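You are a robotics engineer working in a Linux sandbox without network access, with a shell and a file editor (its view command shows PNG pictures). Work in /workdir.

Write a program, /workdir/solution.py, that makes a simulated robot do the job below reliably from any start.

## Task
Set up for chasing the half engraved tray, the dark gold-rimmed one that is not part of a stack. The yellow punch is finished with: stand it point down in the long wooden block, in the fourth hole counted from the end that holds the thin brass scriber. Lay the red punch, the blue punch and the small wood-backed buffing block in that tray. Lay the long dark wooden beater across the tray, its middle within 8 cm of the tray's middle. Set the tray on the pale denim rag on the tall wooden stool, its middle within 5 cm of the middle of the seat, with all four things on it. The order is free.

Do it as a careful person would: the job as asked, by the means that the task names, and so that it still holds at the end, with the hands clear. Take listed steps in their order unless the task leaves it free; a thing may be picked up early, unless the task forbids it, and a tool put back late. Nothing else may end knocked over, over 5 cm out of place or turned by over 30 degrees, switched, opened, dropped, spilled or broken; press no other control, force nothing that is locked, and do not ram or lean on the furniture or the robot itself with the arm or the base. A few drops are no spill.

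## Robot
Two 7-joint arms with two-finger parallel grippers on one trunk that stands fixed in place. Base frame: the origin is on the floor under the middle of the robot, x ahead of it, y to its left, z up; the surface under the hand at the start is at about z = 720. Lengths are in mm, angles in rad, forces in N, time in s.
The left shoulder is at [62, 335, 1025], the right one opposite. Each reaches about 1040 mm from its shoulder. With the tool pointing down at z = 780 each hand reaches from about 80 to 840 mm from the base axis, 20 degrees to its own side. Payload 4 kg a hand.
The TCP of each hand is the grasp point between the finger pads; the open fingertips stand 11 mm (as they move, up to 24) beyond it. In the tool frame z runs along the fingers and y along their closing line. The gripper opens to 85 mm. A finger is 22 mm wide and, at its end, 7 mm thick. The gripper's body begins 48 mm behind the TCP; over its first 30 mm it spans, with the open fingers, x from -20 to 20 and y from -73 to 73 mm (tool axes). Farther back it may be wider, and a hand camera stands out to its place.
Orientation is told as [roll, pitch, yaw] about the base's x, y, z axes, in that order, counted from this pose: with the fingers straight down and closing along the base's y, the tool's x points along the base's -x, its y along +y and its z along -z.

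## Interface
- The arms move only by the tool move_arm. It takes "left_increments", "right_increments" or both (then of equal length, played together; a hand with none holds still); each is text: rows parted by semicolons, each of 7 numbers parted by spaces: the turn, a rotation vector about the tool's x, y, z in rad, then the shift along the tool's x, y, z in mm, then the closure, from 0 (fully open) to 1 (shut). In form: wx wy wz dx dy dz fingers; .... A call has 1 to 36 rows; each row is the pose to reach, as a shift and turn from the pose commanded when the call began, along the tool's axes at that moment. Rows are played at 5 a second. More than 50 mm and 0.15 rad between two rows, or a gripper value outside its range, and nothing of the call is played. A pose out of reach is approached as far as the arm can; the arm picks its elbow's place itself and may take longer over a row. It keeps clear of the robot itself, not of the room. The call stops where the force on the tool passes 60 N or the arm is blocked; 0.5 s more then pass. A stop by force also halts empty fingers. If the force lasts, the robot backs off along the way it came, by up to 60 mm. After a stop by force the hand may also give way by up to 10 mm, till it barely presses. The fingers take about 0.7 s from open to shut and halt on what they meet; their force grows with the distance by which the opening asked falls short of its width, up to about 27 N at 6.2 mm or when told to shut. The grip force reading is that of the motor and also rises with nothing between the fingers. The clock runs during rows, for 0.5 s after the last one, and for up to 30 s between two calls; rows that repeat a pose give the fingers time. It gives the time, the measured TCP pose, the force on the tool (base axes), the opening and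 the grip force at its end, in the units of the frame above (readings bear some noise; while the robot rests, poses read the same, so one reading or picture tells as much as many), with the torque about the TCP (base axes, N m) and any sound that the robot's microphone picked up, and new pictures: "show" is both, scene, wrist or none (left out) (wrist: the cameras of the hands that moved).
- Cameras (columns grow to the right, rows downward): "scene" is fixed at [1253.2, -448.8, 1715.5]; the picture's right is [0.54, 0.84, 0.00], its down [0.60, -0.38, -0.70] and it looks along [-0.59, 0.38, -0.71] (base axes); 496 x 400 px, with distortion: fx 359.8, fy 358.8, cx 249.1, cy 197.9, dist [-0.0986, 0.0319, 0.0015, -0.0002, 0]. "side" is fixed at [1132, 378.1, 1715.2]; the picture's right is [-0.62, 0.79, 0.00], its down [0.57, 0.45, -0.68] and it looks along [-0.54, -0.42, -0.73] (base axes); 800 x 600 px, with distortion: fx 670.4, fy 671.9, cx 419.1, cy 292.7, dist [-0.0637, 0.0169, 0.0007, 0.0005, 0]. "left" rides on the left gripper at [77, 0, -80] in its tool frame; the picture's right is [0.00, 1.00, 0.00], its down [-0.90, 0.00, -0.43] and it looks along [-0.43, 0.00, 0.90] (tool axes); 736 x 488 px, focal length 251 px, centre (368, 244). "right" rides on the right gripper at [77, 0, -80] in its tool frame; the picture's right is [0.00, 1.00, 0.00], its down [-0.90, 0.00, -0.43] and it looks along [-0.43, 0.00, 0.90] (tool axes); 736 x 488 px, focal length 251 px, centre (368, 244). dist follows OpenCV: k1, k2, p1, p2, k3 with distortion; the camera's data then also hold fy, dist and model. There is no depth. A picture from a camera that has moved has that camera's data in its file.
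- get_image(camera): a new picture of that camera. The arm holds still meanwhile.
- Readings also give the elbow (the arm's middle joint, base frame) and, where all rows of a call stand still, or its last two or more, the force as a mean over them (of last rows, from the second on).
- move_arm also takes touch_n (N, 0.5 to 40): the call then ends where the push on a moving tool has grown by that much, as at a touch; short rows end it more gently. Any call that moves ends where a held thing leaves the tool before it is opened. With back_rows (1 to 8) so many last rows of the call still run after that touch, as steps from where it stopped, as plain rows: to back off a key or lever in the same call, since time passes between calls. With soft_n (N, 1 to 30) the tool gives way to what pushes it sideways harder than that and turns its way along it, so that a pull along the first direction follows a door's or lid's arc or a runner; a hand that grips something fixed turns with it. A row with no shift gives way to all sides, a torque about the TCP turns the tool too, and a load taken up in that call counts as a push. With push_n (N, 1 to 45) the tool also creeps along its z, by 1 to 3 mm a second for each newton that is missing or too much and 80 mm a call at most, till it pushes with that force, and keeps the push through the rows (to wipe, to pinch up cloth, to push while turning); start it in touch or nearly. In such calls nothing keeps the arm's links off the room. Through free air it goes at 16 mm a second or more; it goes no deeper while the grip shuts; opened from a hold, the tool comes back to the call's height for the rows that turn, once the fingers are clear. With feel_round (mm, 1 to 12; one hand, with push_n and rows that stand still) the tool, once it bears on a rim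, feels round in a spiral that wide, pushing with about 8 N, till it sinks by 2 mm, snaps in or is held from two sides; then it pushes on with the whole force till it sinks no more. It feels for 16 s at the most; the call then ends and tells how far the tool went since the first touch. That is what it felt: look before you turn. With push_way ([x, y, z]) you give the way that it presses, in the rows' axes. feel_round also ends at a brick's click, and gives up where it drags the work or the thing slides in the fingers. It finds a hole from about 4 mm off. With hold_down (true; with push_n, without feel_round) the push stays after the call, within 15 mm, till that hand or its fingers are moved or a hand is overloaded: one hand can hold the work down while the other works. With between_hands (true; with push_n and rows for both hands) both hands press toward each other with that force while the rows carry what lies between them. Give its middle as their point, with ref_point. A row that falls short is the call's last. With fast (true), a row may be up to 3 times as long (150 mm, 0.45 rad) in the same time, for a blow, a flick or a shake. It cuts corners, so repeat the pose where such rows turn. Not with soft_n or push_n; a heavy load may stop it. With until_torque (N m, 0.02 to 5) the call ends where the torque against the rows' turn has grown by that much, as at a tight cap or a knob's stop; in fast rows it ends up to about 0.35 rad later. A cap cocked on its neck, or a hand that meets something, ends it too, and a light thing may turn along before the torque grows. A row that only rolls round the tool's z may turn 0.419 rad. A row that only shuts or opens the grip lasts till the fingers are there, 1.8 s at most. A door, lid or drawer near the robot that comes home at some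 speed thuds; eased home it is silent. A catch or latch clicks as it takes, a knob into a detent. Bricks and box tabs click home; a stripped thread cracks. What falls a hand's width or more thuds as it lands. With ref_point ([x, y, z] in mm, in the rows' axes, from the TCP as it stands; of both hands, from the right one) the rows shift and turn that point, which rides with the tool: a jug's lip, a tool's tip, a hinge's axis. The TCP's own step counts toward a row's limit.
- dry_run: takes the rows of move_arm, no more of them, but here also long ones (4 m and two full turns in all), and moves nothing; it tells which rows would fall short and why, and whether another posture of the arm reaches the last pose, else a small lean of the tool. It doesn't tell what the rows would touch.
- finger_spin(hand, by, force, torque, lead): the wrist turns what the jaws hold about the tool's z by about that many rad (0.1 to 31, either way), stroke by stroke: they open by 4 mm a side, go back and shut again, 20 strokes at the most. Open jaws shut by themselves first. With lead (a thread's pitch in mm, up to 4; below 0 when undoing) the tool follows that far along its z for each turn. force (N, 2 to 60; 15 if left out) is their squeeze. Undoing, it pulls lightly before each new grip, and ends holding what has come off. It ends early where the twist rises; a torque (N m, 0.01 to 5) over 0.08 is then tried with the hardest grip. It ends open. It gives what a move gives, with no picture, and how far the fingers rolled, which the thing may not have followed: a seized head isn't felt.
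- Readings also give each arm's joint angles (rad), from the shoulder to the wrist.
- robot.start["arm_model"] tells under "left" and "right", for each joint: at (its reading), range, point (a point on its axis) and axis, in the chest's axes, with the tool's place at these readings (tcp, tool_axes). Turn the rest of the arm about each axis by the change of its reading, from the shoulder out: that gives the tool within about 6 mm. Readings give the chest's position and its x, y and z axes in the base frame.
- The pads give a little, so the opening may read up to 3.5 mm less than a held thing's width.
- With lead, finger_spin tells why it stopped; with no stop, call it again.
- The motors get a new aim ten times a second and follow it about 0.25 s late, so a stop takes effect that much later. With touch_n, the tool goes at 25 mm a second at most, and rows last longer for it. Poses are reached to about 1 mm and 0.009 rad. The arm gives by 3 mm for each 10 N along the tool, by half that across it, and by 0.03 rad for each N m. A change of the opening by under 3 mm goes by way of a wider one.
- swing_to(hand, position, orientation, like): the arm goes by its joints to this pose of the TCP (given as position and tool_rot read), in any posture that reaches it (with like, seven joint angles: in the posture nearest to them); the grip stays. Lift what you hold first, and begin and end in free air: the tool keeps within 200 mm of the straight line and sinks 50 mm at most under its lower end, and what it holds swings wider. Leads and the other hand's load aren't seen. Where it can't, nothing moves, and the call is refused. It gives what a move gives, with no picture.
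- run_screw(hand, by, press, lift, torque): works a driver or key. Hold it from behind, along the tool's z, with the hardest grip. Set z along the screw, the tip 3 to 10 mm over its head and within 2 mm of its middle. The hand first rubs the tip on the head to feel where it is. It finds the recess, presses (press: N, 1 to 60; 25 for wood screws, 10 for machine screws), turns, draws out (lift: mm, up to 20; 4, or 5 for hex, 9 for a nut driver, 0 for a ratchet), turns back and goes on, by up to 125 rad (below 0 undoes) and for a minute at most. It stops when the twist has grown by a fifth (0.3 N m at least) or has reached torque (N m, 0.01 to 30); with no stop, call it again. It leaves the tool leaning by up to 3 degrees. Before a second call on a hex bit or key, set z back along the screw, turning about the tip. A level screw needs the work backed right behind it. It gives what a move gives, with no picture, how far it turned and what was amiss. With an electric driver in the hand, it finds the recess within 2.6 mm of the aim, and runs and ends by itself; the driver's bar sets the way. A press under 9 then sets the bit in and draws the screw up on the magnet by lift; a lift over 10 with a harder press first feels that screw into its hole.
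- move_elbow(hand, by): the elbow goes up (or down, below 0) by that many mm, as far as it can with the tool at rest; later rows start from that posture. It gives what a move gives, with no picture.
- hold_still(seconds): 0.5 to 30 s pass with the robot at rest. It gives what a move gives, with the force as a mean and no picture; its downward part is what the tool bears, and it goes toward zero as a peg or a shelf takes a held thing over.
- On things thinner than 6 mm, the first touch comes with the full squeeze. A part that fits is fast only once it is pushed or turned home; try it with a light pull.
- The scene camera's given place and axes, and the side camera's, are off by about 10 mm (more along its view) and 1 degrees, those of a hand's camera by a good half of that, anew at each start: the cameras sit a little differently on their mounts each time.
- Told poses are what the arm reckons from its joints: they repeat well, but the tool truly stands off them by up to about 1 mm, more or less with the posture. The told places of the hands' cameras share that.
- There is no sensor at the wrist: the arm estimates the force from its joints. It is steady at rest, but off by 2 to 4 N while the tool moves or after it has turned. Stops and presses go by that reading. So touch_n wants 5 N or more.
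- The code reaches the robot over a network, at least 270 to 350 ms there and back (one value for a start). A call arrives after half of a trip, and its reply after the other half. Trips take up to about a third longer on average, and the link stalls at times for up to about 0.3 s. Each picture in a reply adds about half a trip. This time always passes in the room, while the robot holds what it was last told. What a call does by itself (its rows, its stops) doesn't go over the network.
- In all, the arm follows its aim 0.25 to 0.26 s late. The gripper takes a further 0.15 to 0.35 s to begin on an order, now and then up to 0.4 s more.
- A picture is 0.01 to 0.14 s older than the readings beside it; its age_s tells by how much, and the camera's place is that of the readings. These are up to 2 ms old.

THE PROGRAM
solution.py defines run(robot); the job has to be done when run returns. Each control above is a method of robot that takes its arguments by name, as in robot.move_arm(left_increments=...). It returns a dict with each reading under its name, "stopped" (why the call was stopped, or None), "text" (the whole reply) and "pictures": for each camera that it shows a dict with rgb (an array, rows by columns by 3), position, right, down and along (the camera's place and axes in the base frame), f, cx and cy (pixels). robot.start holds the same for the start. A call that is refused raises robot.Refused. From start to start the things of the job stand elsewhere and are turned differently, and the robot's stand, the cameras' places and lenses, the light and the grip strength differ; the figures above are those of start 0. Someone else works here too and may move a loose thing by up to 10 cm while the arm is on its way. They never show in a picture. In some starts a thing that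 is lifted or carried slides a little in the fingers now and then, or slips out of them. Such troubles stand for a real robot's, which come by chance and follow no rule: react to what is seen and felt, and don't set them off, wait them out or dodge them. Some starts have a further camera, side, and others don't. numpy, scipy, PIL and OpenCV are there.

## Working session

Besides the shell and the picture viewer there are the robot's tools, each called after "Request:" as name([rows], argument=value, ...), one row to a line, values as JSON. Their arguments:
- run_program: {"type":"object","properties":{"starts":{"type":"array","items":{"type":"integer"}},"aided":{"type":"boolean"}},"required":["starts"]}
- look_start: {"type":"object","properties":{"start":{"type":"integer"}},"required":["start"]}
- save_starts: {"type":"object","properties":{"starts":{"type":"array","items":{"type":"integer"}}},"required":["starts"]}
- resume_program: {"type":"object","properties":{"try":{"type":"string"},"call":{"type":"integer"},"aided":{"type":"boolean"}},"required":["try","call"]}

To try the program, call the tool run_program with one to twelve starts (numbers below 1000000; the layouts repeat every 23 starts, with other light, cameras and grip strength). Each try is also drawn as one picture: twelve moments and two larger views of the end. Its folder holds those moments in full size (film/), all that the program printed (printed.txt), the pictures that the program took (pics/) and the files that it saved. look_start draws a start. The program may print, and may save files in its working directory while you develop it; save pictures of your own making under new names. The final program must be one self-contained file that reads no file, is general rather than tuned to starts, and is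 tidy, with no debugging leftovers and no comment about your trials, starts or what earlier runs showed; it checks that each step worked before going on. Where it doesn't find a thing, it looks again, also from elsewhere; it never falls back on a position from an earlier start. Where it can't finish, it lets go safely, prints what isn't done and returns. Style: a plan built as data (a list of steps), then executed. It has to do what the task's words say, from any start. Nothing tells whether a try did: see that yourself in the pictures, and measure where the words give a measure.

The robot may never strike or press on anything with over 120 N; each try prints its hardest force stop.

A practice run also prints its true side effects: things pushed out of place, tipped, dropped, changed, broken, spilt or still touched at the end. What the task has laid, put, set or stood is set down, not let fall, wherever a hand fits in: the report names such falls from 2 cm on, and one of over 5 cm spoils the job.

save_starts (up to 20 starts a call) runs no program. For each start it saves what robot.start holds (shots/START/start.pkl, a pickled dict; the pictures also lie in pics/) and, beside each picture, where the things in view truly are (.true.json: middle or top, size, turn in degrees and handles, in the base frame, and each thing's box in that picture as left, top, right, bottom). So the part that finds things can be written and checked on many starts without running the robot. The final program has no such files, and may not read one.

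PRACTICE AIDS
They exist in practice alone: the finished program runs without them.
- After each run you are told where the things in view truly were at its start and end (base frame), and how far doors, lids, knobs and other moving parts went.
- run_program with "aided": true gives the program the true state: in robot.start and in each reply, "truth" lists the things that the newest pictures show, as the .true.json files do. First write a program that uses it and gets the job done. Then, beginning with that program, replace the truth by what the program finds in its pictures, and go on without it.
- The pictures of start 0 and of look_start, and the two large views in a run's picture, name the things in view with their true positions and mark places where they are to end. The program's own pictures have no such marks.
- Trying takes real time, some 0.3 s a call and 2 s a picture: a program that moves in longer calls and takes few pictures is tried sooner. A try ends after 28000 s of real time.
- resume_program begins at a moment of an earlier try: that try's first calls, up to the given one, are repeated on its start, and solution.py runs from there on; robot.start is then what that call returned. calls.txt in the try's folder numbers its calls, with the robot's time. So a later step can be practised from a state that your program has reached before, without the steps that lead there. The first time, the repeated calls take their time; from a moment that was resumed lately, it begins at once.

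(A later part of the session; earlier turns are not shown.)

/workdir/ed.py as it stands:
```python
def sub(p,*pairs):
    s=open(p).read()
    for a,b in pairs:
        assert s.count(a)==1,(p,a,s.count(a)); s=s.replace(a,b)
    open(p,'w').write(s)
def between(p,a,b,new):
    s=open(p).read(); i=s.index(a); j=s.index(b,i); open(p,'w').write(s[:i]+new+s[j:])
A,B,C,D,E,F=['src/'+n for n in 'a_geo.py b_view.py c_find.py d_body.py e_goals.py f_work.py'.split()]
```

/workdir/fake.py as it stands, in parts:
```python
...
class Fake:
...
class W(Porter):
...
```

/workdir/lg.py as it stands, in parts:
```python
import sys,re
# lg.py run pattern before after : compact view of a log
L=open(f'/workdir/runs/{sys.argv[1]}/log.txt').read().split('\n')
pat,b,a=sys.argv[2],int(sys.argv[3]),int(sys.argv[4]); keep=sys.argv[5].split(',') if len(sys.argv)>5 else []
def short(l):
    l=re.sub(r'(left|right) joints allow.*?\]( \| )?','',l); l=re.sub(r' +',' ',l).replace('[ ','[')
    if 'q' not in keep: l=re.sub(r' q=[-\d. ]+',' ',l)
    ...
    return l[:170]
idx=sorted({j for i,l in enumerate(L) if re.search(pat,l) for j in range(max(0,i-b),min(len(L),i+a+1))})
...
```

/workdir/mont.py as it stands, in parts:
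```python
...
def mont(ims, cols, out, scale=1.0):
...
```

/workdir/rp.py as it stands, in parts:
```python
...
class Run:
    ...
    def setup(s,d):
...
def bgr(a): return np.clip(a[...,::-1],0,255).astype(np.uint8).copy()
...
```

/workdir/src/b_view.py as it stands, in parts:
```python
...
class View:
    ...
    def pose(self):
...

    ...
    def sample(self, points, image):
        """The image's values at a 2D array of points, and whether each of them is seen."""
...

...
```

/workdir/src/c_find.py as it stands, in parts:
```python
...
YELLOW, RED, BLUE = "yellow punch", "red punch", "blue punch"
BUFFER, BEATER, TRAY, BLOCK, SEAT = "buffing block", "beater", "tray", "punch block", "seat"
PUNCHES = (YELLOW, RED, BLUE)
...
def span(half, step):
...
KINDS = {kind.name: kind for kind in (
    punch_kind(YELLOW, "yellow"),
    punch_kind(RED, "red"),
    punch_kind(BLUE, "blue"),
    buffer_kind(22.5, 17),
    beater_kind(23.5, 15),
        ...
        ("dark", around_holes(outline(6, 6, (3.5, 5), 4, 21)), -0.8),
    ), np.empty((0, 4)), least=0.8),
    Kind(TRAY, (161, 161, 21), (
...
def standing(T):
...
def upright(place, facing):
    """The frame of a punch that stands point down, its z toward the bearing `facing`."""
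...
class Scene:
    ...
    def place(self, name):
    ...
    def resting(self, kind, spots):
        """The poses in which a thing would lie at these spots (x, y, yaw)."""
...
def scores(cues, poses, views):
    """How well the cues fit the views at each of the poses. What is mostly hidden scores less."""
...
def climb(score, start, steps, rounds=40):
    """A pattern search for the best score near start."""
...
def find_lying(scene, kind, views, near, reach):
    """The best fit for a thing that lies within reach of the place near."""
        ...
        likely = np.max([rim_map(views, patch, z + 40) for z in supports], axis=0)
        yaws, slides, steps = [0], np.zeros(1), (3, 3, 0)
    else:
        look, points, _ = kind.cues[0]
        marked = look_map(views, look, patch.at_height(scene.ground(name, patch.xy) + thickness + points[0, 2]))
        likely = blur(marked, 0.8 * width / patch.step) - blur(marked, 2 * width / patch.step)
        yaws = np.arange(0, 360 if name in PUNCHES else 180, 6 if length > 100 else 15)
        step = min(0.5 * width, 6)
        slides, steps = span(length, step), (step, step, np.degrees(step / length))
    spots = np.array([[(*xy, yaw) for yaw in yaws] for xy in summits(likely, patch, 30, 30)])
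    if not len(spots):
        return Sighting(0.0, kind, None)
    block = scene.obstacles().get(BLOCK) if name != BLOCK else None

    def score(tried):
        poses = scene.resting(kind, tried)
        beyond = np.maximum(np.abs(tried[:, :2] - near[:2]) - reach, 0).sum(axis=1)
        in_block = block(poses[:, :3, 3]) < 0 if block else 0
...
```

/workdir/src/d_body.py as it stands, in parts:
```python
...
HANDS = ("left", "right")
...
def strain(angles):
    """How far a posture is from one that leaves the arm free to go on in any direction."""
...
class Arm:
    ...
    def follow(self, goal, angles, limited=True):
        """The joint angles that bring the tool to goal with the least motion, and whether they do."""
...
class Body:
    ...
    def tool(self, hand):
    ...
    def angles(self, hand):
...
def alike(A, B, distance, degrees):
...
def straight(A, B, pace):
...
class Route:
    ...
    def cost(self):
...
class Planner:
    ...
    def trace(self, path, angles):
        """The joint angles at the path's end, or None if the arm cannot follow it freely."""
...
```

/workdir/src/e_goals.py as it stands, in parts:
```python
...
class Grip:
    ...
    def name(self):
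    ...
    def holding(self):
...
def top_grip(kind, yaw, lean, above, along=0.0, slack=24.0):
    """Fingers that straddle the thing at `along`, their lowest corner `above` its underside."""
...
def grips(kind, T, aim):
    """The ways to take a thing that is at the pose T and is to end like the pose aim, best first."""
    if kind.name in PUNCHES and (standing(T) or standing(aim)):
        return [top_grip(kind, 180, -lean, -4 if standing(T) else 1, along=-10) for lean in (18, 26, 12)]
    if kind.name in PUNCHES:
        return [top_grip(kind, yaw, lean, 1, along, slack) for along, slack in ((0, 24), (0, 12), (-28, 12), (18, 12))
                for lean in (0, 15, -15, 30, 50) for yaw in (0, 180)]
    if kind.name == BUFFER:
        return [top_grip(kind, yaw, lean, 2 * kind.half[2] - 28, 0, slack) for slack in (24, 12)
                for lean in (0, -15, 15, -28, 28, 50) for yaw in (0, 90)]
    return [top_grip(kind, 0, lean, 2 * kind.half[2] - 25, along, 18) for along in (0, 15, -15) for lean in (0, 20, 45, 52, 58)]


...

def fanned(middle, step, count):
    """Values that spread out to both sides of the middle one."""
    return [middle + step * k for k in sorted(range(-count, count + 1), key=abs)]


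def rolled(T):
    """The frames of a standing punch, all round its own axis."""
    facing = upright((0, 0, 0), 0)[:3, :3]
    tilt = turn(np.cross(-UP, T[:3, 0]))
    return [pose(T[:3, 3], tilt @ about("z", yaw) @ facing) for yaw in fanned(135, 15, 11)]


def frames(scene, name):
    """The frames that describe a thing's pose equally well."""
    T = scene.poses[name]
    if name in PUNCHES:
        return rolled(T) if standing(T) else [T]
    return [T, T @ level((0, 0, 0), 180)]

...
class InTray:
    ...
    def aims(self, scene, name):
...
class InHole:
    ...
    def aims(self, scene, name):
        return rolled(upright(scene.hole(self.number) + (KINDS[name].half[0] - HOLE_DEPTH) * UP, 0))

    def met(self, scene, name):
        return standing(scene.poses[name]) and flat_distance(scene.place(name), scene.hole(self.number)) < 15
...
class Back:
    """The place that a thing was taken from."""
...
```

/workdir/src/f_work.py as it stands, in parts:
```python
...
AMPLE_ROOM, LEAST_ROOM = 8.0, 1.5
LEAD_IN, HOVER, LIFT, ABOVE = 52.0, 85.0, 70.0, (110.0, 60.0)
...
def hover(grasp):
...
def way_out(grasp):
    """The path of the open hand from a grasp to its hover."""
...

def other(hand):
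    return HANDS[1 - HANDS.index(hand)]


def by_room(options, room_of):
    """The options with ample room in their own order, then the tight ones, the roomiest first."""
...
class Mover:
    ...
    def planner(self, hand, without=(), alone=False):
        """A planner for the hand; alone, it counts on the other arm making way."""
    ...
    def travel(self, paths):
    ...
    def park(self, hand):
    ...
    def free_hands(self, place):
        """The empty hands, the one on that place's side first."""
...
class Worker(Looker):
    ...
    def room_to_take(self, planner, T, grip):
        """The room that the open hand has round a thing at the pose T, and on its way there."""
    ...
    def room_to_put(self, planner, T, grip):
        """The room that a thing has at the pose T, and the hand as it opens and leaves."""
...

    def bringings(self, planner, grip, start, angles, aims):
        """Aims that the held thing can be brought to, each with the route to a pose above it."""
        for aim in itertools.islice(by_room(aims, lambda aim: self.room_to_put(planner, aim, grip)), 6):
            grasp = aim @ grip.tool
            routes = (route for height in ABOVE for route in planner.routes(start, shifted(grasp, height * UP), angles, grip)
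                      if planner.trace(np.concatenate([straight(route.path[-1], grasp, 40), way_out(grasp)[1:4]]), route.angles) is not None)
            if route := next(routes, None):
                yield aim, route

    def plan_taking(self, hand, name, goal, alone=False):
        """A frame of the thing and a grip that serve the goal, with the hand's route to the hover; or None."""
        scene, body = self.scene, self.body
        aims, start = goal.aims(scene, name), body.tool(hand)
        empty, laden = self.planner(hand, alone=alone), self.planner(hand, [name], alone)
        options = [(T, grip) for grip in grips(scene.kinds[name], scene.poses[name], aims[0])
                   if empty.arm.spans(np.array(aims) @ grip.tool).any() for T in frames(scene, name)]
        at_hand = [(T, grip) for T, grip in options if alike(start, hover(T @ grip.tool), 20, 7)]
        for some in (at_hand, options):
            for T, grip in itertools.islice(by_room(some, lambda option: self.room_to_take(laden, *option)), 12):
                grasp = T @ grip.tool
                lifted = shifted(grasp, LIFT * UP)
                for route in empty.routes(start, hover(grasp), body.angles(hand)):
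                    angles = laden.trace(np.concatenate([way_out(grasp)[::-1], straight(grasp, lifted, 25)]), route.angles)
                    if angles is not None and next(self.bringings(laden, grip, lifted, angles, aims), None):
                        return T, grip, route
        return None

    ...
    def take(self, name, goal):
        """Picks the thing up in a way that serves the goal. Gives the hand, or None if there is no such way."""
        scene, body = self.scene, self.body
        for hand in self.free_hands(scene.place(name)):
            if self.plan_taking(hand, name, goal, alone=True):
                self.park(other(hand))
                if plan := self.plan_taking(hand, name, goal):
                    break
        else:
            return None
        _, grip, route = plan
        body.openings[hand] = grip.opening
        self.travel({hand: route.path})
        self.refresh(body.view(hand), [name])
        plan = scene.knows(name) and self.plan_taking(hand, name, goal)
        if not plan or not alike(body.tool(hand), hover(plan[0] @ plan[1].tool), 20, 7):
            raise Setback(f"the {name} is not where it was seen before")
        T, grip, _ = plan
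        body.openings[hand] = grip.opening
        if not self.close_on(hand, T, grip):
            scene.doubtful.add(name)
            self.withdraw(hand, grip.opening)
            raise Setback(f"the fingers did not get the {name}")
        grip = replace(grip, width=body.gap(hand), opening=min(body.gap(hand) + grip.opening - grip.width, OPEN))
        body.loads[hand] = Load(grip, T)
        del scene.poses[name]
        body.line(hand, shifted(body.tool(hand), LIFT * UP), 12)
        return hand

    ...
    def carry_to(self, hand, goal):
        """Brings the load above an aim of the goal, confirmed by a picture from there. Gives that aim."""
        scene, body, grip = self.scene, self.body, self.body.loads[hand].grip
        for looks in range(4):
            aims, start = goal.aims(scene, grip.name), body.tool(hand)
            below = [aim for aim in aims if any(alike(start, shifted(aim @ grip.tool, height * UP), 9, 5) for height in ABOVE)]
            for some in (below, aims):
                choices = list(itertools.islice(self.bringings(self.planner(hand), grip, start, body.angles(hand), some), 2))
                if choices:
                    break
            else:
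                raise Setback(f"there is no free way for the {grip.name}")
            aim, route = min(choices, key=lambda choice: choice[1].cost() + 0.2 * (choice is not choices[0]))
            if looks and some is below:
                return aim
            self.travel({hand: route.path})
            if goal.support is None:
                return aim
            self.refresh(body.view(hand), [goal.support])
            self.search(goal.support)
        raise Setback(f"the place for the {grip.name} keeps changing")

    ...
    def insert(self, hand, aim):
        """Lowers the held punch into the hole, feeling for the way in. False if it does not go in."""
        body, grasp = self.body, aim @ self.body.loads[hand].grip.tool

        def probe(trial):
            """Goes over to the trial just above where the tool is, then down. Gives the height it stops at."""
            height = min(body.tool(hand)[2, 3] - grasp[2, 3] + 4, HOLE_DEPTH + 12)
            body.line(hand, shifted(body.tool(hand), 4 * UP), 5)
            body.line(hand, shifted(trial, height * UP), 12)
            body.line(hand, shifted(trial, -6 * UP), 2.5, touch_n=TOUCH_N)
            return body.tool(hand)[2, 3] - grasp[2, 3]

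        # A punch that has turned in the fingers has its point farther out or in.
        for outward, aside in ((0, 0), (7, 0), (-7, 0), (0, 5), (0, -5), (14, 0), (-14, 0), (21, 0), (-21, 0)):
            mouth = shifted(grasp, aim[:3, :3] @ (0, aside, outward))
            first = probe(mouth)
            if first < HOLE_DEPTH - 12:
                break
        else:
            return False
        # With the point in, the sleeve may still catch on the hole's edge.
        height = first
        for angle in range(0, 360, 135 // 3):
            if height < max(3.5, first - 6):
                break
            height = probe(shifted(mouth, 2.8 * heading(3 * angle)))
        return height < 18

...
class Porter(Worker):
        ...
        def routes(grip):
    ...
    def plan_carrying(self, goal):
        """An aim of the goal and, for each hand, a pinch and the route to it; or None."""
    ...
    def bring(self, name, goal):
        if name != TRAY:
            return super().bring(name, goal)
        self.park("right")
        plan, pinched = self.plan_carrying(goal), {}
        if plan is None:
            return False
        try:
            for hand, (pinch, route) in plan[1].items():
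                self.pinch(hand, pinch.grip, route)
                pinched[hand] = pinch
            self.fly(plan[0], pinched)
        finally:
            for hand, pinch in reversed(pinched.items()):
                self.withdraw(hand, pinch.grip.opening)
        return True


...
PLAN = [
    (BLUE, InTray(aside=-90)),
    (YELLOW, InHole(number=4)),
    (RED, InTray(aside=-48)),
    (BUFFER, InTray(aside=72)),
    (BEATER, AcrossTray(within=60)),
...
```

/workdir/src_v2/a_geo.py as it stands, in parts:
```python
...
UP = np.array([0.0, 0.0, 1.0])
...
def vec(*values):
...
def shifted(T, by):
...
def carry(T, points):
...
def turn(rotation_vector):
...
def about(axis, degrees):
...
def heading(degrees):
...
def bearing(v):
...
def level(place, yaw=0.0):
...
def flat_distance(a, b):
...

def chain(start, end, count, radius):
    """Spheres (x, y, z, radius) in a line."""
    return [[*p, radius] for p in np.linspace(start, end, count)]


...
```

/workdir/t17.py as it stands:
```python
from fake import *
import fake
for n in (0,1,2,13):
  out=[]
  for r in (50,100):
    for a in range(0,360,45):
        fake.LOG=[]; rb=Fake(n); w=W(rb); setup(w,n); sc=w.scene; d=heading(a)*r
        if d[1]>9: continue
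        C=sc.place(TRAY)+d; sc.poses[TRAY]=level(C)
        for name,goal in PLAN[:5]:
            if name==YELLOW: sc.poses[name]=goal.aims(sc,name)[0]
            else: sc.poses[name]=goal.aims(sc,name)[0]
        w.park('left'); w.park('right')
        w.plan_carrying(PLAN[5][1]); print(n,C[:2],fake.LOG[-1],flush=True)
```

```bash
cd /workdir; python lg.py 016_start17 "SETBACK there is no free" 32 75 blu,blo,hal | cut -c1-140
```

```text
 spot blue p ok 0.72 [527.1 357.4 776. ] standing 
 #9 move t=28 l n=7 p=[753.5 239.6 1285.6] F=[-0.1 1.4 0.6] gap=85.1 gf=0 
 #10 pic left hal[530. 0. 741.]/-90.0/0 blu[530. 360. 776.]/-90.0/0
 #11 move t=32 l n=12 p=[508.6 325.8 925.6] F=[-0.5 1. 1.1] gap=85.1 gf=0 
 #12 pic left hal[530. 0. 741.]/-90.0/0 blu[530. 360. 776.]/-90.0/0
 spot block ok 1.37 [528.3 299.5 741. ] 90 
 spot blue p ok 0.70 [527.1 357.4 776. ] standing err=[-2.9 -2.6 -0. ] yaw 0
 spot block ok 1.37 [528.3 299.6 741. ] 90 
 spot blue p ok 0.70 [529.3 357.4 775.9] standing err=[-0.7 -2.6 -0.1] yaw 0
SURVEY seat [933.2 219.4 1074. ] [199.6 116.2] stacks [array([662.4, 625.9, 1009. ])] tools 2 mounts [array([-0.2, 0.7, 5.5, -2.8, -3.7, 5.1
STEP blue punch cpu=16
 #13 move t=45 l n=24 p=[477. 704.3 1207.8] F=[-1. 0.2 1.1] gap=36.6 gf=0 
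 #14 move t=51 l n=24 p=[484. 400.8 897.5] F=[2.9 1.4 2.4] gap=36.6 gf=0 
 #15 pic left hal[530. 0. 741.]/-90.0/0 blu[530. 360. 776.]/-90.0/0
 spot blue p ok 0.76 [527.6 361. 775.9] standing err=[-2.4 1. -0.1] yaw 0
 #16 move t=55 l n=5 p=[481.2 409.4 811. ] F=[2.8 1. 0.8] gap=36.6 gf=0 
 #17 move t=58 l n=11 touch p=[516.1 373.1 792.5] F=[-0.8 1.2 0.8] gap=36.6 gf=0 
 #18 move t=59 l n=1 p=[516.3 373.1 792.7] F=[-0.2 2.4 2. ] gap=12.9 gf=37 
 CLOSE blue punch True tool-grasp [0.7 -0.4 0.5] z [65.4 -66.4 -36.1]
 #19 move t=61 l n=6 p=[515.8 373.4 862.7] F=[-0.3 0.8 -2.6] gap=12.9 gf=36 
SETBACK there is no free way for the blue punch
 #20 move t=80 l n=2 p=[516. 373.2 901.9] F=[-0.5 -0.9 -2.8] gap=12.6 gf=37 
 AIM [527.6 361. 775.9] -60
 #21 move t=80 l n=1 p=[516.2 373.5 905.9] F=[-0.1 0.1 -2.5] gap=12.6 gf=37 
 #22 move t=83 l n=6 p=[516. 373.1 837.2] F=[-0.4 0.1 -3.2] gap=12.6 gf=37 
 #23 move t=88 l n=21 touch p=[515.5 373.1 792.6] F=[-0.6 0.4 3.5] gap=12.6 gf=37 stopped in row 21 (left hand): the force on the tool chang
 INSERT True [-0.1 -0.4 0.4]
 #24 move t=89 l n=1 p=[515.6 374.3 792.6] F=[-1.1 -0.5 2.3] gap=36.3 gf=0 
 #25 move t=92 l n=10 p=[481. 407.9 896.1] F=[0.1 1.5 1.1] gap=36.3 gf=0 
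STEP blue punch cpu=35
 #26 move t=94 l n=5 p=[432.5 408.7 942.9] F=[-0.4 -2.1 2.1] gap=85.1 gf=0 
 #27 pic left hal[530. 0. 741.]/-90.0/0 blu[529. 359. 776.]/-88.0/0
 spot block ok 1.17 [528.3 299.6 741. ] 90 
 spot blue p ok 0.79 [526.1 359. 775.9] standing err=[-2.9 0. -0.1] yaw 0
 spot blue p ok 0.79 [526.1 359. 775.9] standing err=[-2.9 0. -0.1] yaw 0
 #28 move t=131 l n=24 p=[490.1 413.8 999.3] F=[-0.8 0.3 3.1] gap=37.4 gf=0 
 #29 move t=133 l n=3 p=[491.2 413.8 897.2] F=[-1.2 -0.3 1.9] gap=37.4 gf=0 
 #30 pic left hal[530. 0. 741.]/-90.0/0 blu[529. 359. 776.]/-88.0/0
 spot blue p ok 0.83 [526.1 359.9 775.9] standing err=[-2.9 0.9 -0.1] yaw 0
 #31 move t=136 l n=5 p=[491. 415.8 810.9] F=[0. 1.6 3.8] gap=37.4 gf=0 
 #32 move t=139 l n=11 touch p=[517.1 374.9 792.8] F=[-0.5 0.8 -1.4] gap=37.4 gf=0 
 #33 move t=141 l n=1 p=[516.9 375.2 792.9] F=[-1.5 0.7 -1. ] gap=13.7 gf=36 
 CLOSE blue punch True tool-grasp [0.2 0.8 0.7] z [48.5 -79.2 -37. ]
 #34 move t=143 l n=6 p=[516.5 375.1 862. ] F=[-0.7 0.2 -1.3] gap=13.7 gf=36 
 #35 move t=150 l n=24 p=[514.6 257.5 1023.8] F=[-3.1 -1.4 -0.9] gap=13.7 gf=37 
 #36 move t=156 l n=24 p=[513.1 102.4 1023.3] F=[-1.5 -0.4 -0.6] gap=13.7 gf=37 
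 #37 move t=161 l n=24 p=[510.4 -55.7 1024.8] F=[-2.5 1.6 -3.3] gap=13.7 gf=37 
 #38 move t=164 l n=11 p=[509. -87.7 862.4] F=[-1.6 -2. -1.1] gap=13.7 gf=37 
 #39 pic left hal[530. 0. 741.]/-90.0/0 blu[528. -86. 843.]/83.0/94
 spot tray ok 0.40 [528.6 3. 741. ] 0 err=[-1.4 3. 0. ] yaw 0
 AIM [529.1 -87. 737.5] 0
 #40 move t=170 l n=21 touch p=[511.4 -86.4 760.7] F=[1.8 1.9 -1.6] gap=13.7 gf=37 
 #41 move t=172 l n=12 touch p=[511.3 -87.1 759.2] F=[-1.4 -3.2 1. ] gap=12.9 gf=36 stopped in row 4 (left hand): the force on the tool chan
 LOWER 5.8
 #42 move t=174 l n=1 p=[511.4 -87.1 759.2] F=[-1.1 -2.9 -0.2] gap=37.7 gf=0 
 #43 move t=177 l n=10 p=[489.2 -86.7 890.9] F=[0.1 -3.6 0.7] gap=37.7 gf=0 
 #44 move t=183 l n=24 p=[542.5 -192.4 996.6] F=[-1.5 -2.2 2.7] gap=85.1 gf=0 
 #45 move t=186 l n=10 p=[504. -65.4 933.5] F=[-2. -1.6 0.6] gap=85.1 gf=0 
 #46 pic left hal[530. 0. 741.]/-90.0/0 blu[530. -87. 737.]/90.0/90
 spot tray ok 0.66 [526.1 0.9 741. ] 0 err=[-3.9 0.9 0. ] yaw 0
 spot blue p ok 1.09 [527.1 -87.2 737.5] -1 err=[-2.9 -0.2 0.5] yaw 0
STEP yellow punch cpu=186
 #47 move t=194 l n=22 p=[472.9 -0.4 892.2] F=[-1.4 -2.2 -0.5] gap=36.6 gf=0 
 #48 pic left hal[530. 0. 741.]/-90.0/0 blu[530. -87. 737.]/90.0/90
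 spot blue p ok 0.98 [527.1 -87.2 737.5] -1 err=[-2.9 -0.2 0.5] yaw 0
 #49 move t=198 l n=5 p=[472.3 1.2 807.7] F=[-1.9 -2.1 -0.4] gap=36.6 gf=0 
 #50 move t=200 l n=9 touch p=[488.1 -0.5 767.4] F=[-0.5 0.4 -0.6] gap=36.6 gf=0 
 #51 move t=203 l n=10 touch p=[488.5 -0.4 756.4] F=[1. -1.6 1.7] gap=36.6 gf=0 stopped in row 8 (left hand): the force on the tool changed 
 LOWER -1.8
 #52 move t=204 l n=1 p=[488.5 0.7 758.7] F=[-0.1 -0.6 1.1] gap=36.6 gf=0 
 #53 move t=206 l n=1 p=[488.5 0.6 758.6] F=[0.6 -0.5 0. ] gap=12.9 gf=37 
 CLOSE yellow punch True tool-grasp [0.1 0.5 0.4] z [31.1 -1.8 -95. ]
 #54 move t=208 l n=6 p=[488.2 -0.1 828.8] F=[0.8 -1. 0.2] gap=12.9 gf=37 
 #55 move t=215 l n=24 p=[499. 112.4 1061.9] F=[0.4 -1.4 -0.5] gap=12.6 gf=37 
 #56 move t=220 l n=24 p=[513.8 292.5 1061.6] F=[1.5 0.7 -0.5] gap=12.6 gf=37 
 #57 move t=224 l n=12 p=[517.1 336.5 900.9] F=[2.2 0.6 0.4] gap=12.6 gf=37 
 #58 pic left hal[530. 0. 741.]/-90.0/0 blu[530. -87. 737.]/90.0/90
 spot block MISSING 0.00 
 #59 move t=230 r n=19 p=[507.4 274.1 936.8] F=[0.6 5. -0.6] gap=85.1 gf=0 
 #60 pic right hal[530. 0. 741.]/-90.0/0 blu[530. -87. 737.]/90.0/90
```

```bash
cd /workdir; python lg.py 016_start17 "SETBACK the punch block" 45 22 yel,blo | cut -c1-130; grep -n "^  #1[3-9] \|^  #20 \|#3[2-8] " runs/016_start17/log.txt | grep -o "#[0-9]* \|q=[-0-9. ]*" | paste -sd' ' | sed 's/#/\n#/g'; grep TRAVEL runs/016_start17/log.txt | awk '{printf "%s ",$3}'
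```

```text
 spot block MISSING 0.00 
 #63 move t=239 r n=1 p=[508.6 237. 934.5] F=[0.1 4.1 -1.3] gap=85.1 gf=0 
 #64 pic right yel[529. 283. 887.]/29.0/0
 spot block MISSING 0.00 
 #65 move t=243 r n=3 p=[500.7 245.3 1026.7] F=[0. 6.3 0.6] gap=85.1 gf=0 
 #66 pic right yel[529. 283. 887.]/29.0/0
 spot block ok 0.89 [528.7 221.4 741. ] 90 
 #67 move t=246 l n=2 p=[517.6 258.9 900.5] F=[1.7 1.8 -0.9] gap=12.6 gf=37 
 #68 pic left yel[528. 241. 887.]/29.0/0
 spot block MISSING 0.00 
 #69 move t=249 r n=8 p=[521.8 188.3 935.8] F=[-1.2 3.3 -0.3] gap=85.1 gf=0 
 #70 pic right yel[528. 241. 887.]/30.0/0
 spot block MISSING 0.00 
 #71 move t=254 r n=8 p=[500.9 204.8 1026.5] F=[-0.5 3.5 0.3] gap=85.1 gf=0 
 #72 pic right yel[528. 242. 887.]/30.0/0
 spot block MISSING 0.00 
 #73 move t=259 r n=11 p=[533.5 189.9 1025.3] F=[-1.2 3.8 0.5] gap=85.1 gf=0 
 #74 pic right yel[528. 242. 887.]/30.0/0
 spot block MISSING 0.00 
 #75 move t=266 r n=16 p=[381.1 -419.5 1133. ] F=[-0.8 3.4 0.2] gap=85.1 gf=0 
 #76 pic right yel[528. 242. 887.]/30.0/0
 spot block MISSING 0.00 
 #77 move t=272 r n=19 p=[448.9 -560. 1200. ] F=[0.6 4.7 0.3] gap=85.1 gf=0 
 #78 pic right yel[528. 242. 887.]/30.0/0
 spot block MISSING 0.00 
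 #79 move t=277 r n=11 p=[559.5 -249.4 1320.4] F=[-1.4 5.7 -2.8] gap=85.1 gf=0 
 #80 pic right yel[528. 242. 887.]/30.0/0
 spot block MISSING 0.00 
 #81 move t=281 r n=7 p=[451.2 -100.3 1200.4] F=[-2.6 4.7 -1.2] gap=85.1 gf=0 
 #82 pic right yel[528. 242. 887.]/30.0/0
 spot block MISSING 0.00 
SETBACK the punch block is nowhere to be seen
 #83 move t=289 l n=24 p=[413. 210.2 971.2] F=[-0.7 1.2 -0.2] gap=12.6 gf=37 
 #84 move t=293 l n=17 p=[489.6 0.6 867.9] F=[1.6 -0.3 0.4] gap=12.6 gf=37 
 AIM [503.8 -0.6 737.5] -3
 #85 move t=298 l n=21 touch p=[488.8 -1.1 766.6] F=[-1.1 0.3 -0.3] gap=12.6 gf=36 
 #86 move t=301 l n=13 touch p=[488.8 -0.4 758.5] F=[-0.1 0.6 -1.7] gap=12.6 gf=37 stopped in row 8 (left hand): the force on the 
 LOWER 0.3
 #87 move t=303 l n=1 p=[488.8 -0.4 758.5] F=[-0.4 -0.1 -1.6] gap=36.3 gf=0 
 #88 move t=305 l n=10 p=[472.3 1. 892.6] F=[-0.2 1.4 -1.1] gap=36.3 gf=0 
STEP yellow punch cpu=204
 #89 move t=308 r n=10 p=[349.6 -430.7 1100.4] F=[0.4 4.5 1. ] gap=85.1 gf=0 
 #90 move t=314 l n=24 p=[556.9 146.9 967. ] F=[0.4 1.6 0. ] gap=85.1 gf=0 
 #91 move t=316 l n=5 p=[496.4 229.6 935.8] F=[0.6 1.3 -0.3] gap=85.1 gf=0 
 #92 pic left yel[502. -1. 737.]/-92.0/90
 spot block ok 1.43 [528.6 298.5 741. ] 90 
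 spot yellow ok 1.07 [499.4 -1.7 737.5] -4 err=[-2.6 -0.7 0.5] yaw 0
 spot block ok 1.43 [528.6 298.5 741. ] 90 
 #93 move t=321 l n=6 p=[508.7 325.5 925.2] F=[0.2 1.7 2.1] gap=85.1 gf=0 

#13  q=0.79 0.47 1.77 1.74 -0.24 0.53 1.74  
#14  q=1.64 -0.95 2.33 2.22 -1.07 0.59 2.74  
#15  
#16  q=1.57 -1.33 2.29 2.13 -0.77 0.43 2.65  
#17  q=1.64 -1.48 2.19 2.13 -0.80 0.22 2.67  
#18  q=1.64 -1.48 2.19 2.13 -0.80 0.22 2.67  
#19  q=1.62 -1.30 2.10 2.19 -0.83 0.27 2.53  
#20  q=1.62 -1.17 2.08 2.20 -0.89 0.34 2.48  
#32  q=1.70 -1.47 2.15 1.91 -0.15 0.53 2.14  
#33  q=1.70 -1.47 2.15 1.92 -0.15 0.52 2.14  
#34  q=1.68 -1.32 2.07 1.97 -0.24 0.56 2.09  
#35  q=1.54 0.01 1.22 2.26 -2.04 -0.29 1.86  
#36  q=0.68 0.58 0.19 1.16 -3.06 -1.52 1.20  
#37  q=0.60 0.50 -0.31 1.34 -2.77 -1.04 -0.70  
#38  q=0.89 0.73 -0.07 1.53 -2.49 -0.72 -1.40 
0.05 0.01 0.00 0.02 0.03 0.01 0.01 0.03 0.01 2.25 0.07 0.04 0.01 0.02 0.01 0.01 0.00 0.02 0.22 0.02 0.02 0.02 0.02 0.01 0.00 0.01 0.01 0.01 0.02 0.20 0.01 0.02 0.02 0.03 0.01 0.46 0.01 0.02 0.01 0.04 0.33 0.02 0.01 0.06 0.01 0.02 0.03 0.04 0.07 0.09 0.02 0.03 0.11 0.75 0.23 
```

```bash
cd /workdir; cat > t18.py <<'EOF'
from rp import *
R=Run('016_start17'); ims=[]; seen=set()
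for d in R.spots:
    if d['name']!=BLOCK or len(d['views'])>1 or d['views'][0] in seen: continue
    seen.add(d['views'][0]); sc,vs=R.setup(d); v=vs[0]; k=KINDS[BLOCK]
    if not 75<int(v.name[:3])<110 and v.hand=='left': continue
    s=find_lying(sc,k,vs,d['near'],d['reach']); T=level((529,300,741),90)
    t=climb(lambda X:scores(k.cues,sc.resting(k,X),vs),(529,300,90),(2,2,1))
    print(v.name,'%.2f'%s.score,s.pose is not None and s.pose[:3,3],'true %.2f'%t[1],['%.2f'%scores([(l,p,1)],sc.resting(k,t[0][None]),vs)[0] for l,p,w in k.cues],'vis %.2f'%v.sample(carry(T,k.cues[0][1])[None],v.grey)[1].mean())
    im=bgr(v.rgb); im[v.clear<0.99]=im[v.clear<0.99]//2+np.array([60,0,60],np.uint8)
    if len(ims)<4: ims.append(im)
mont(ims,2,'v/a.png',0.8)
EOF
python t18.py
```

```text
076_left 0.19 [521.6 220.6 741. ] true 0.00 ['0.00', '0.00', '0.06', '0.34', '0.00', '0.00'] vis 0.11
078_right 0.95 [528.6 262.2 741. ] true 1.13 ['0.81', '0.00', '0.00', '0.23', '0.42', '0.04'] vis 0.55
081_left 0.14 [525.3 179.5 741. ] true 0.00 ['0.00', '0.00', '0.02', '0.00', '0.00', '0.00'] vis 0.01
083_right 0.71 [530.5 262.2 741. ] true 0.86 ['0.56', '0.05', '0.03', '0.66', '0.07', '0.02'] vis 0.45
085_right 0.89 [528.7 221.4 741. ] true 0.78 ['0.51', '0.03', '0.06', '0.68', '0.06', '0.01'] vis 0.43
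087_left 0.16 [596.2  79.4 741. ] true 0.00 ['0.00', '0.00', '0.00', '0.00', '0.00', '0.00'] vis 0.01
090_right 0.51 [528.4 129.6 741. ] true 0.83 ['0.35', '0.00', '0.06', '0.64', '0.00', '0.00'] vis 0.30
092_right 0.60 [528.2 170.7 741. ] true 0.53 ['0.24', '0.01', '0.08', '0.67', '0.00', '0.00'] vis 0.28
094_right 0.48 [528.3 221.2 741. ] true 0.56 ['0.26', '0.00', '0.05', '0.67', '0.00', '0.00'] vis 0.28
097_right 0.00 False true 0.00 ['0.00', '0.00', '0.00', '0.00', '0.00', '0.00'] vis 0.00
099_right 0.34 [761.1 152.  741. ] true 0.00 ['0.00', '0.00', '0.00', '0.00', '0.00', '0.00'] vis 0.17
101_right 0.43 [890.8 379.7 741. ] true 0.00 ['0.00', '0.00', '0.00', '0.00', '0.00', '0.00'] vis 0.07
104_right 0.68 [528.  263.7 741. ] true 0.62 ['0.63', '0.06', '0.13', '0.59', '0.11', '0.07'] vis 0.49
134_right 1.13 [530.4 301.5 741. ] true 1.10 ['0.79', '0.00', '0.00', '0.31', '0.44', '0.03'] vis 0.55
```

View /workdir/v/a.png

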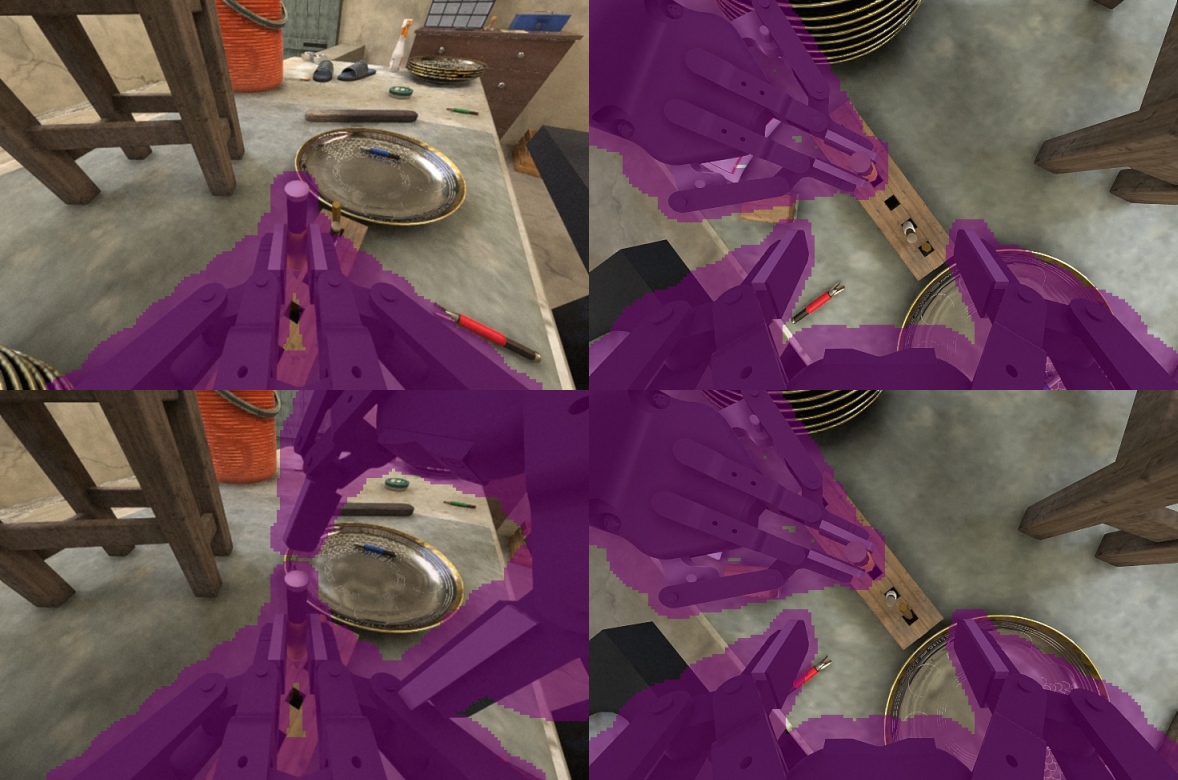

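```bash
cd /workdir; cat > t19.py <<'EOF'
from fake import *
import fake
for n in (0,1,2,13):
  for hand in HANDS:
    for lean in (18,35,45):
        rb=Fake(n); w=W(rb); setup(w,n); sc=w.scene; w.park('left'); w.park('right'); body=w.body
        goal=PLAN[0][1]; aims=goal.aims(sc,BLUE); grip=top_grip(KINDS[BLUE],180,-lean,-4,along=-10)
        empty,laden=w.planner(hand,alone=True),w.planner(hand,[BLUE],True); res=[]; t0=time.time()
        for T in frames(sc,BLUE):
            room=w.room_to_take(laden,T,grip)
            if room<LEAST_ROOM: continue
            grasp=T@grip.tool; lifted=shifted(grasp,LIFT*UP)
            for route in empty.routes(body.tool(hand),hover(grasp),body.angles(hand))[:1]:
                a=laden.trace(np.concatenate([way_out(grasp)[::-1], straight(grasp, lifted, 25)]), route.angles)
                if a is None: continue
                b=next(w.bringings(laden,grip,lifted,a,aims),None)
                if b:
                    qs=[a]
                    for P in b[1].path: qs.append(laden.arm.follow(P,qs[-1])[0])
                    qs=np.array(qs)
                    res.append((strain(a)+b[1].cost(),'az%.0f r%.0f s%.1f n%d/%d st%.2f'%(bearing(grasp[:3,2]),room,strain(a),len(route.path),len(qs),np.abs(np.diff(qs,axis=0)).max())))
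        print(n,hand,lean,'%.0fs'%(time.time()-t0),len(res),[r[1] for r in sorted(res)[:3]],flush=True)
EOF
timeout 570 python t19.py
```

```text
0 left 18 1s 0 []
0 left 35 18s 3 ['az60 r5 s1.0 n17/84 st0.14', 'az45 r14 s1.5 n18/81 st0.17', 'az30 r33 s1.1 n19/61 st0.14']
0 left 45 15s 7 ['az75 r16 s0.7 n16/87 st0.10', 'az90 r11 s0.7 n18/91 st0.09', 'az60 r25 s0.8 n15/84 st0.11']
0 right 18 2s 5 ['az30 r34 s0.6 n23/61 st0.12', 'az45 r9 s0.3 n22/58 st0.29', 'az-0 r50 s2.2 n26/74 st0.13']
0 right 35 3s 5 ['az120 r5 s0.6 n21/44 st0.23', 'az60 r5 s0.2 n18/55 st0.14', 'az-15 r60 s1.3 n27/71 st0.23']
0 right 45 4s 9 ['az60 r25 s0.2 n18/55 st0.15', 'az120 r23 s0.5 n24/44 st0.18', 'az75 r16 s0.4 n18/52 st0.17']
1 left 18 2s 2 ['az-45 r30 s2.1 n31/60 st0.08', 'az45 r9 s1.3 n21/75 st0.16']
1 left 35 18s 2 ['az120 r5 s0.6 n26/95 st0.10', 'az60 r5 s1.3 n17/82 st0.16']
1 left 45 7s 10 ['az-60 r4 s1.2 n14/54 st0.12', 'az-45 r30 s1.6 n13/53 st0.12', 'az30 r36 s0.6 n15/63 st0.37']
1 right 18 1s 3 ['az45 r9 s0.4 n31/60 st0.12', 'az15 r35 s2.3 n28/66 st0.23', 'az30 r34 s3.0 n20/63 st0.12']
1 right 35 1s 2 ['az60 r5 s0.2 n24/57 st0.18', 'az45 r14 s1.0 n24/81 st0.16']
1 right 45 3s 7 ['az105 r16 s0.4 n22/44 st0.18', 'az90 r11 s0.4 n20/53 st0.16', 'az75 r16 s0.3 n20/56 st0.15']
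2 left 18 7s 0 []
2 left 35 1s 3 ['az60 r5 s1.1 n18/85 st0.14', 'az120 r5 s0.7 n26/93 st0.11', 'az45 r14 s1.6 n18/77 st0.18']
2 left 45 3s 6 ['az75 r16 s0.7 n16/88 st0.10', 'az90 r11 s0.7 n18/91 st0.09', 'az60 r25 s0.9 n15/85 st0.11']
2 right 18 3s 5 ['az30 r34 s0.7 n23/61 st0.12', 'az-15 r59 s1.8 n46/69 st0.11', 'az-0 r50 s2.3 n26/67 st0.22']
2 right 35 3s 6 ['az120 r5 s0.7 n26/42 st0.30', 'az45 r14 s0.4 n27/58 st0.20', 'az60 r5 s0.3 n17/55 st0.27']
2 right 45 8s 9 ['az60 r25 s0.2 n17/32 st0.10', 'az75 r16 s0.3 n18/44 st0.18', 'az45 r26 s0.5 n28/40 st0.29']
13 left 18 1s 2 ['az-45 r30 s2.2 n32/60 st0.09', 'az45 r9 s2.2 n44/104 st0.06']
13 left 35 2s 3 ['az120 r5 s0.6 n26/95 st0.10', 'az-45 r30 s2.0 n16/60 st0.11', 'az60 r5 s1.4 n18/80 st0.18']
13 left 45 6s 5 ['az90 r11 s0.7 n17/88 st0.11', 'az75 r16 s0.9 n16/85 st0.11', 'az60 r25 s1.2 n15/82 st0.13']
13 right 18 2s 2 ['az45 r9 s0.5 n25/60 st0.12', 'az30 r34 s3.0 n20/63 st0.12']
13 right 35 3s 3 ['az60 r5 s0.2 n24/57 st0.16', 'az120 r5 s0.6 n26/49 st0.27', 'az45 r14 s0.8 n23/81 st0.24']
13 right 45 3s 4 ['az75 r16 s0.3 n20/54 st0.15', 'az105 r16 s0.4 n22/50 st0.16', 'az90 r11 s0.4 n20/53 st0.16']
```

```bash
cd /workdir; python lg.py 016_start17 "SETBACK the fingers" 8 6 fel | cut -c1-130; cat > mv.py <<'EOF'
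import re,glob,sys,numpy as np
for f in sorted(glob.glob('runs/%s*/log.txt'%(sys.argv[1] if len(sys.argv)>1 else ''))):
    last={}; touched=set(); out=[]; step=''
    for l in open(f):
        if l.startswith('STEP'): step=l.split()[1]
        m=re.match(r'  CLOSE (\w+).* True',l)
        if m: touched.add({'buffing':'fel','beater':'woo','tray':'hal'}.get(m[1],m[1][:3]))
        if ' pic ' in l:
            for k,p in re.findall(r'([a-z]{3})\[([^\]]*)\]/',l):
                p=np.array(p.split(),float)
                if k in last and k not in touched and 'hal' not in touched and np.linalg.norm(p-last[k])>12: out.append('%s%s in %s'%(k,(p-last[k]).astype(int),step))
                last[k]=p
    print(f.split('/')[1],out,end='; ')
EOF
python mv.py
```

```text
 #135 pic left fel[379. 383. 737.]/-43.0/0
 spot buffin ok 0.95 [379. 382.1 737. ] 137 err=[0. -0.9 0. ] yaw -0
 #136 move t=440 l n=5 p=[378.8 381.6 800. ] F=[0.1 0.4 1.8] gap=68.8 gf=0 
 #137 move t=443 l n=11 touch p=[379.2 381.5 747. ] F=[0.5 -1. -3. ] gap=68.8 gf=0 
 #138 move t=446 l n=1 p=[379.1 382.1 747.2] F=[-0.2 -0.4 -3.4] gap=0.0 gf=27 
 CLOSE buffing block False tool-grasp [0.1 -0. -0.3] z [0. 0. -100.]
 #139 move t=447 l n=1 p=[379.1 382.1 747.2] F=[0. 0.1 -3.4] gap=68.8 gf=0 
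 #140 move t=450 l n=10 p=[379.2 382.6 884.6] F=[-0.8 -1.9 -0.4] gap=68.8 gf=0 
SETBACK the fingers did not get the buffing block
STEP buffing block cpu=217
 #141 move t=456 l n=24 p=[347.8 393.4 931.6] F=[2.1 0.2 -0.9] gap=85.1 gf=0 
 #142 pic left fel[337. 292. 737.]/-40.0/0
011_start0 ['yel[-20  53   1] in yellow']; 011_start3 []; 012_start14 []; 012_start6 ['fel[-12  56   0] in buffing']; 014_start14 []; 015_start0 []; 015_start1 []; 015_start13 []; 015_start3 []; 016_start1 []; 016_start13 ['fel[ 0 79  0] in buffing']; 016_start17 ['fel[-42 -91   0] in buffing']; 016_start20 []; 
```

```bash
cd /workdir; python - <<'EOF'
from ed import *
sub(C,('''        slides, steps = span(length, step), (step, step, np.degrees(step / length))
''','''        slides, steps = vec(*fanned(0, 2.5, int(length / 2.5))), (step, step, np.degrees(step / length))
'''),
('np.empty((0, 4)), least=0.8),','np.empty((0, 4)), least=0.85),'))
sub(E,('''def fanned(middle, step, count):
    """Values that spread out to both sides of the middle one."""
    return [middle + step * k for k in sorted(range(-count, count + 1), key=abs)]


''',''),
('''def rolled(T):
    """The frames of a standing punch, all round its own axis."""
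    facing = upright((0, 0, 0), 0)[:3, :3]
    tilt = turn(np.cross(-UP, T[:3, 0]))
    return [pose(T[:3, 3], tilt @ about("z", yaw) @ facing) for yaw in fanned(135, 15, 11)]


def frames(scene, name):
    """The frames that describe a thing's pose equally well."""
    T = scene.poses[name]
    if name in PUNCHES:
        return rolled(T) if standing(T) else [T]
''','''def rolled(T, facing):
    """The frames of a standing punch, all round its own axis, beginning with the one that faces that bearing."""
    tilt = pose(T[:3, 3], turn(np.cross(-UP, T[:3, 0])))
    return [tilt @ upright((0, 0, 0), yaw) for yaw in fanned(facing, 15, 11)]


def frames(name, T, shoulder):
    """The frames that describe a thing's pose equally well."""
    if name in PUNCHES:
        return rolled(T, bearing(shoulder - T[:3, 3])) if standing(T) else [T]
'''),
('''HOLE_DEPTH) * UP, 0))

    def met''','''HOLE_DEPTH) * UP, 0), 135)

    def met'''),
('''    if kind.name in PUNCHES and (standing(T) or standing(aim)):
        return [top_grip(kind, 180, -lean, -4 if standing(T) else 1, along=-10) for lean in (18, 26, 12)]
''','''    if standing(T):
        return [top_grip(kind, 180, -lean, -4, along=-10) for lean in (45, 32, 18)]
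    if standing(aim):
        return [top_grip(kind, 180, -lean, 1, along=-10) for lean in (18, 26, 12)]
'''))
sub(A,('''def chain(''','''def fanned(middle, step, count):
    """Values that spread out to both sides of the middle one."""
    return [middle + step * k for k in sorted(range(-count, count + 1), key=abs)]


def chain('''))
sub(F,('for T in frames(scene, name)]','\n                   for T in frames(name, scene.poses[name], empty.arm.shoulder)]'),
('''.any() 
''','''.any()
'''),
('''        for hand in self.free_hands(scene.place(name)):
            if self.plan_taking''','''        # A standing punch is taken from the side, for which the farther arm has more room.
        for hand in self.free_hands(scene.place(name))[::-1 if standing(scene.poses[name]) else 1]:
            if self.plan_taking'''),
('''def other(hand):''','''def standbys(aim, grip):
    """Poses from which a held thing can go on to its aim. The fingers hide a hole from right above it."""
    grasp = aim @ grip.tool
    backs = (-200 * heading(bearing(grasp[:3, 2])), 0) if standing(aim) else (0,)
    return [shifted(grasp, back + height * UP) for back in backs for height in ABOVE]


def over(grasp, T):
    """The grasp, raised to the height of the pose T."""
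    return shifted(grasp, (T[2, 3] - grasp[2, 3]) * UP)


def other(hand):'''),
('''            below = [aim for aim in aims if any(alike(start, shifted(aim @ grip.tool, height * UP), 9, 5) for height in ABOVE)]
''','''            below = [aim for aim in aims if any(alike(start, standby, 9, 5) for standby in standbys(aim, grip))]
'''),
('''        body, grasp = self.body, aim @ self.body.loads[hand].grip.tool

''','''        body, grasp = self.body, aim @ self.body.loads[hand].grip.tool
        self.travel({hand: straight(body.tool(hand), over(grasp, body.tool(hand)), 20)})

'''),
('''        for angle in range(0, 360, 135 // 3):''','''        for angle in np.arange(8) * 135:'''),('heading(3 * angle)','heading(angle)'),
('''        plan, pinched = self.plan_carrying(goal), {}
        if plan is None:
''','''        plan, pinched = self.plan_carrying(goal), {}
        if plan is None and flat_distance(self.scene.place(TRAY), self.scene.bare) > 20:
            plan = self.plan_carrying(Back(level(self.scene.bare)))
        if plan is None:
'''))
between(F,'    def bringings(','    def plan_taking','''    def bringings(self, planner, grip, start, angles, aims):
        """Aims that the held thing can be brought to, each with the route to a standby pose."""
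        def routes(aim):
            grasp = aim @ grip.tool
            for standby in standbys(aim, grip):
                across = straight(standby, over(grasp, standby), 40)
                if len(across) == 1 or planner.room(across, grip.holding()) > 12:
                    onward = np.concatenate([across, straight(across[-1], grasp, 40), way_out(grasp)[1:4]])
                    yield from (route for route in planner.routes(start, standby, angles, grip)
                                if planner.trace(onward, route.angles) is not None)

        for aim in itertools.islice(by_room(aims, lambda aim: self.room_to_put(planner, aim, grip)), 6):
            if route := next(routes(aim), None):
                yield aim, route

''')
EOF
python t18.py; sed -i 's/w.plan_carrying(PLAN\[5\]\[1\]);/w.plan_carrying(PLAN[5][1]) or w.plan_carrying(Back(level(sc.bare)));/; s/if d\[1\]>9: continue/if a not in (0,315): continue/; s/fake.LOG\[-1\]/fake.LOG/' t17.py; python t17.py
```

```text
076_left 0.20 [527.9 182.1 741. ] true 0.00 ['0.00', '0.00', '0.06', '0.34', '0.00', '0.00'] vis 0.11
078_right 1.13 [529.4 301.7 741. ] true 1.13 ['0.81', '0.00', '0.00', '0.23', '0.42', '0.04'] vis 0.55
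081_left 0.13 [525.6 179.7 741. ] true 0.00 ['0.00', '0.00', '0.02', '0.00', '0.00', '0.00'] vis 0.01
083_right 0.68 [528.6 221.9 741. ] true 0.86 ['0.56', '0.05', '0.03', '0.66', '0.07', '0.02'] vis 0.45
085_right 0.89 [529.  221.6 741. ] true 0.78 ['0.51', '0.03', '0.06', '0.68', '0.06', '0.01'] vis 0.43
087_left 0.16 [596.3  78.  741. ] true 0.00 ['0.00', '0.00', '0.00', '0.00', '0.00', '0.00'] vis 0.01
090_right 0.54 [529.  221.8 741. ] true 0.83 ['0.35', '0.00', '0.06', '0.64', '0.00', '0.00'] vis 0.30
092_right 0.60 [528.6 170.8 741. ] true 0.53 ['0.24', '0.01', '0.08', '0.67', '0.00', '0.00'] vis 0.28
094_right 0.48 [528.3 221.4 741. ] true 0.56 ['0.26', '0.00', '0.05', '0.67', '0.00', '0.00'] vis 0.28
097_right 0.00 False true 0.00 ['0.00', '0.00', '0.00', '0.00', '0.00', '0.00'] vis 0.00
099_right 0.34 [760.7 152.  741. ] true 0.00 ['0.00', '0.00', '0.00', '0.00', '0.00', '0.00'] vis 0.17
101_right 0.43 [890.8 379.6 741. ] true 0.00 ['0.00', '0.00', '0.00', '0.00', '0.00', '0.00'] vis 0.07
104_right 0.68 [528.4 263.8 741. ] true 0.62 ['0.63', '0.06', '0.13', '0.59', '0.11', '0.07'] vis 0.49
134_right 1.12 [530.5 300.9 741. ] true 1.10 ['0.79', '0.00', '0.00', '0.31', '0.44', '0.03'] vis 0.55
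0 [ 580. -100.] ['[3s d=-30 side122/sk40/sw0/out side-90/sk-10/sw0/out]']
0 [ 565.36 -135.36] ['[4s d=-20 side114/sk40/sw0/in side-90/sk-20/sw0/out]']
0 [ 630. -100.] ['[3s d=-30 side126/sk40/sw0/out side-90/sk-10/sw0/out]']
0 [ 600.71 -170.71] ['[3s d=-10 side106/sk40/sw0/in side-90/sk-30/sw0/out]']
1 [580.   0.] ['NOPLAN', 'NOPLAN']
1 [565.36 -35.36] ['[3s d=-10 side114/sk10/sw24/in side-90/sk-40/sw0/out]']
1 [630.   0.] ['NOPLAN', 'NOPLAN']
1 [600.71 -70.71] ['[3s d=0 side114/sk20/sw0/in side-98/sk-40/sw0/out]']
2 [ 530. -100.] ['NOPLAN', 'NOPLAN']
2 [ 515.36 -135.36] ['[4s d=-30 side126/sk30/sw0/in side-90/sk-0/sw0/y+1]']
2 [ 580. -100.] ['NOPLAN', 'NOPLAN']
2 [ 550.71 -170.71] ['[3s d=-20 side106/sk40/sw0/in side-90/sk-10/sw0/out]']
13 [530.   0.] ['NOPLAN', 'NOPLAN']
13 [515.36 -35.36] ['[2s d=0 side122/sk-10/sw12/out side-90/sk-30/sw6/out]']
13 [580.   0.] ['NOPLAN', 'NOPLAN']
13 [550.71 -70.71] ['[3s d=0 side126/sk-10/sw6/out side-90/sk-40/sw0/out]']
```

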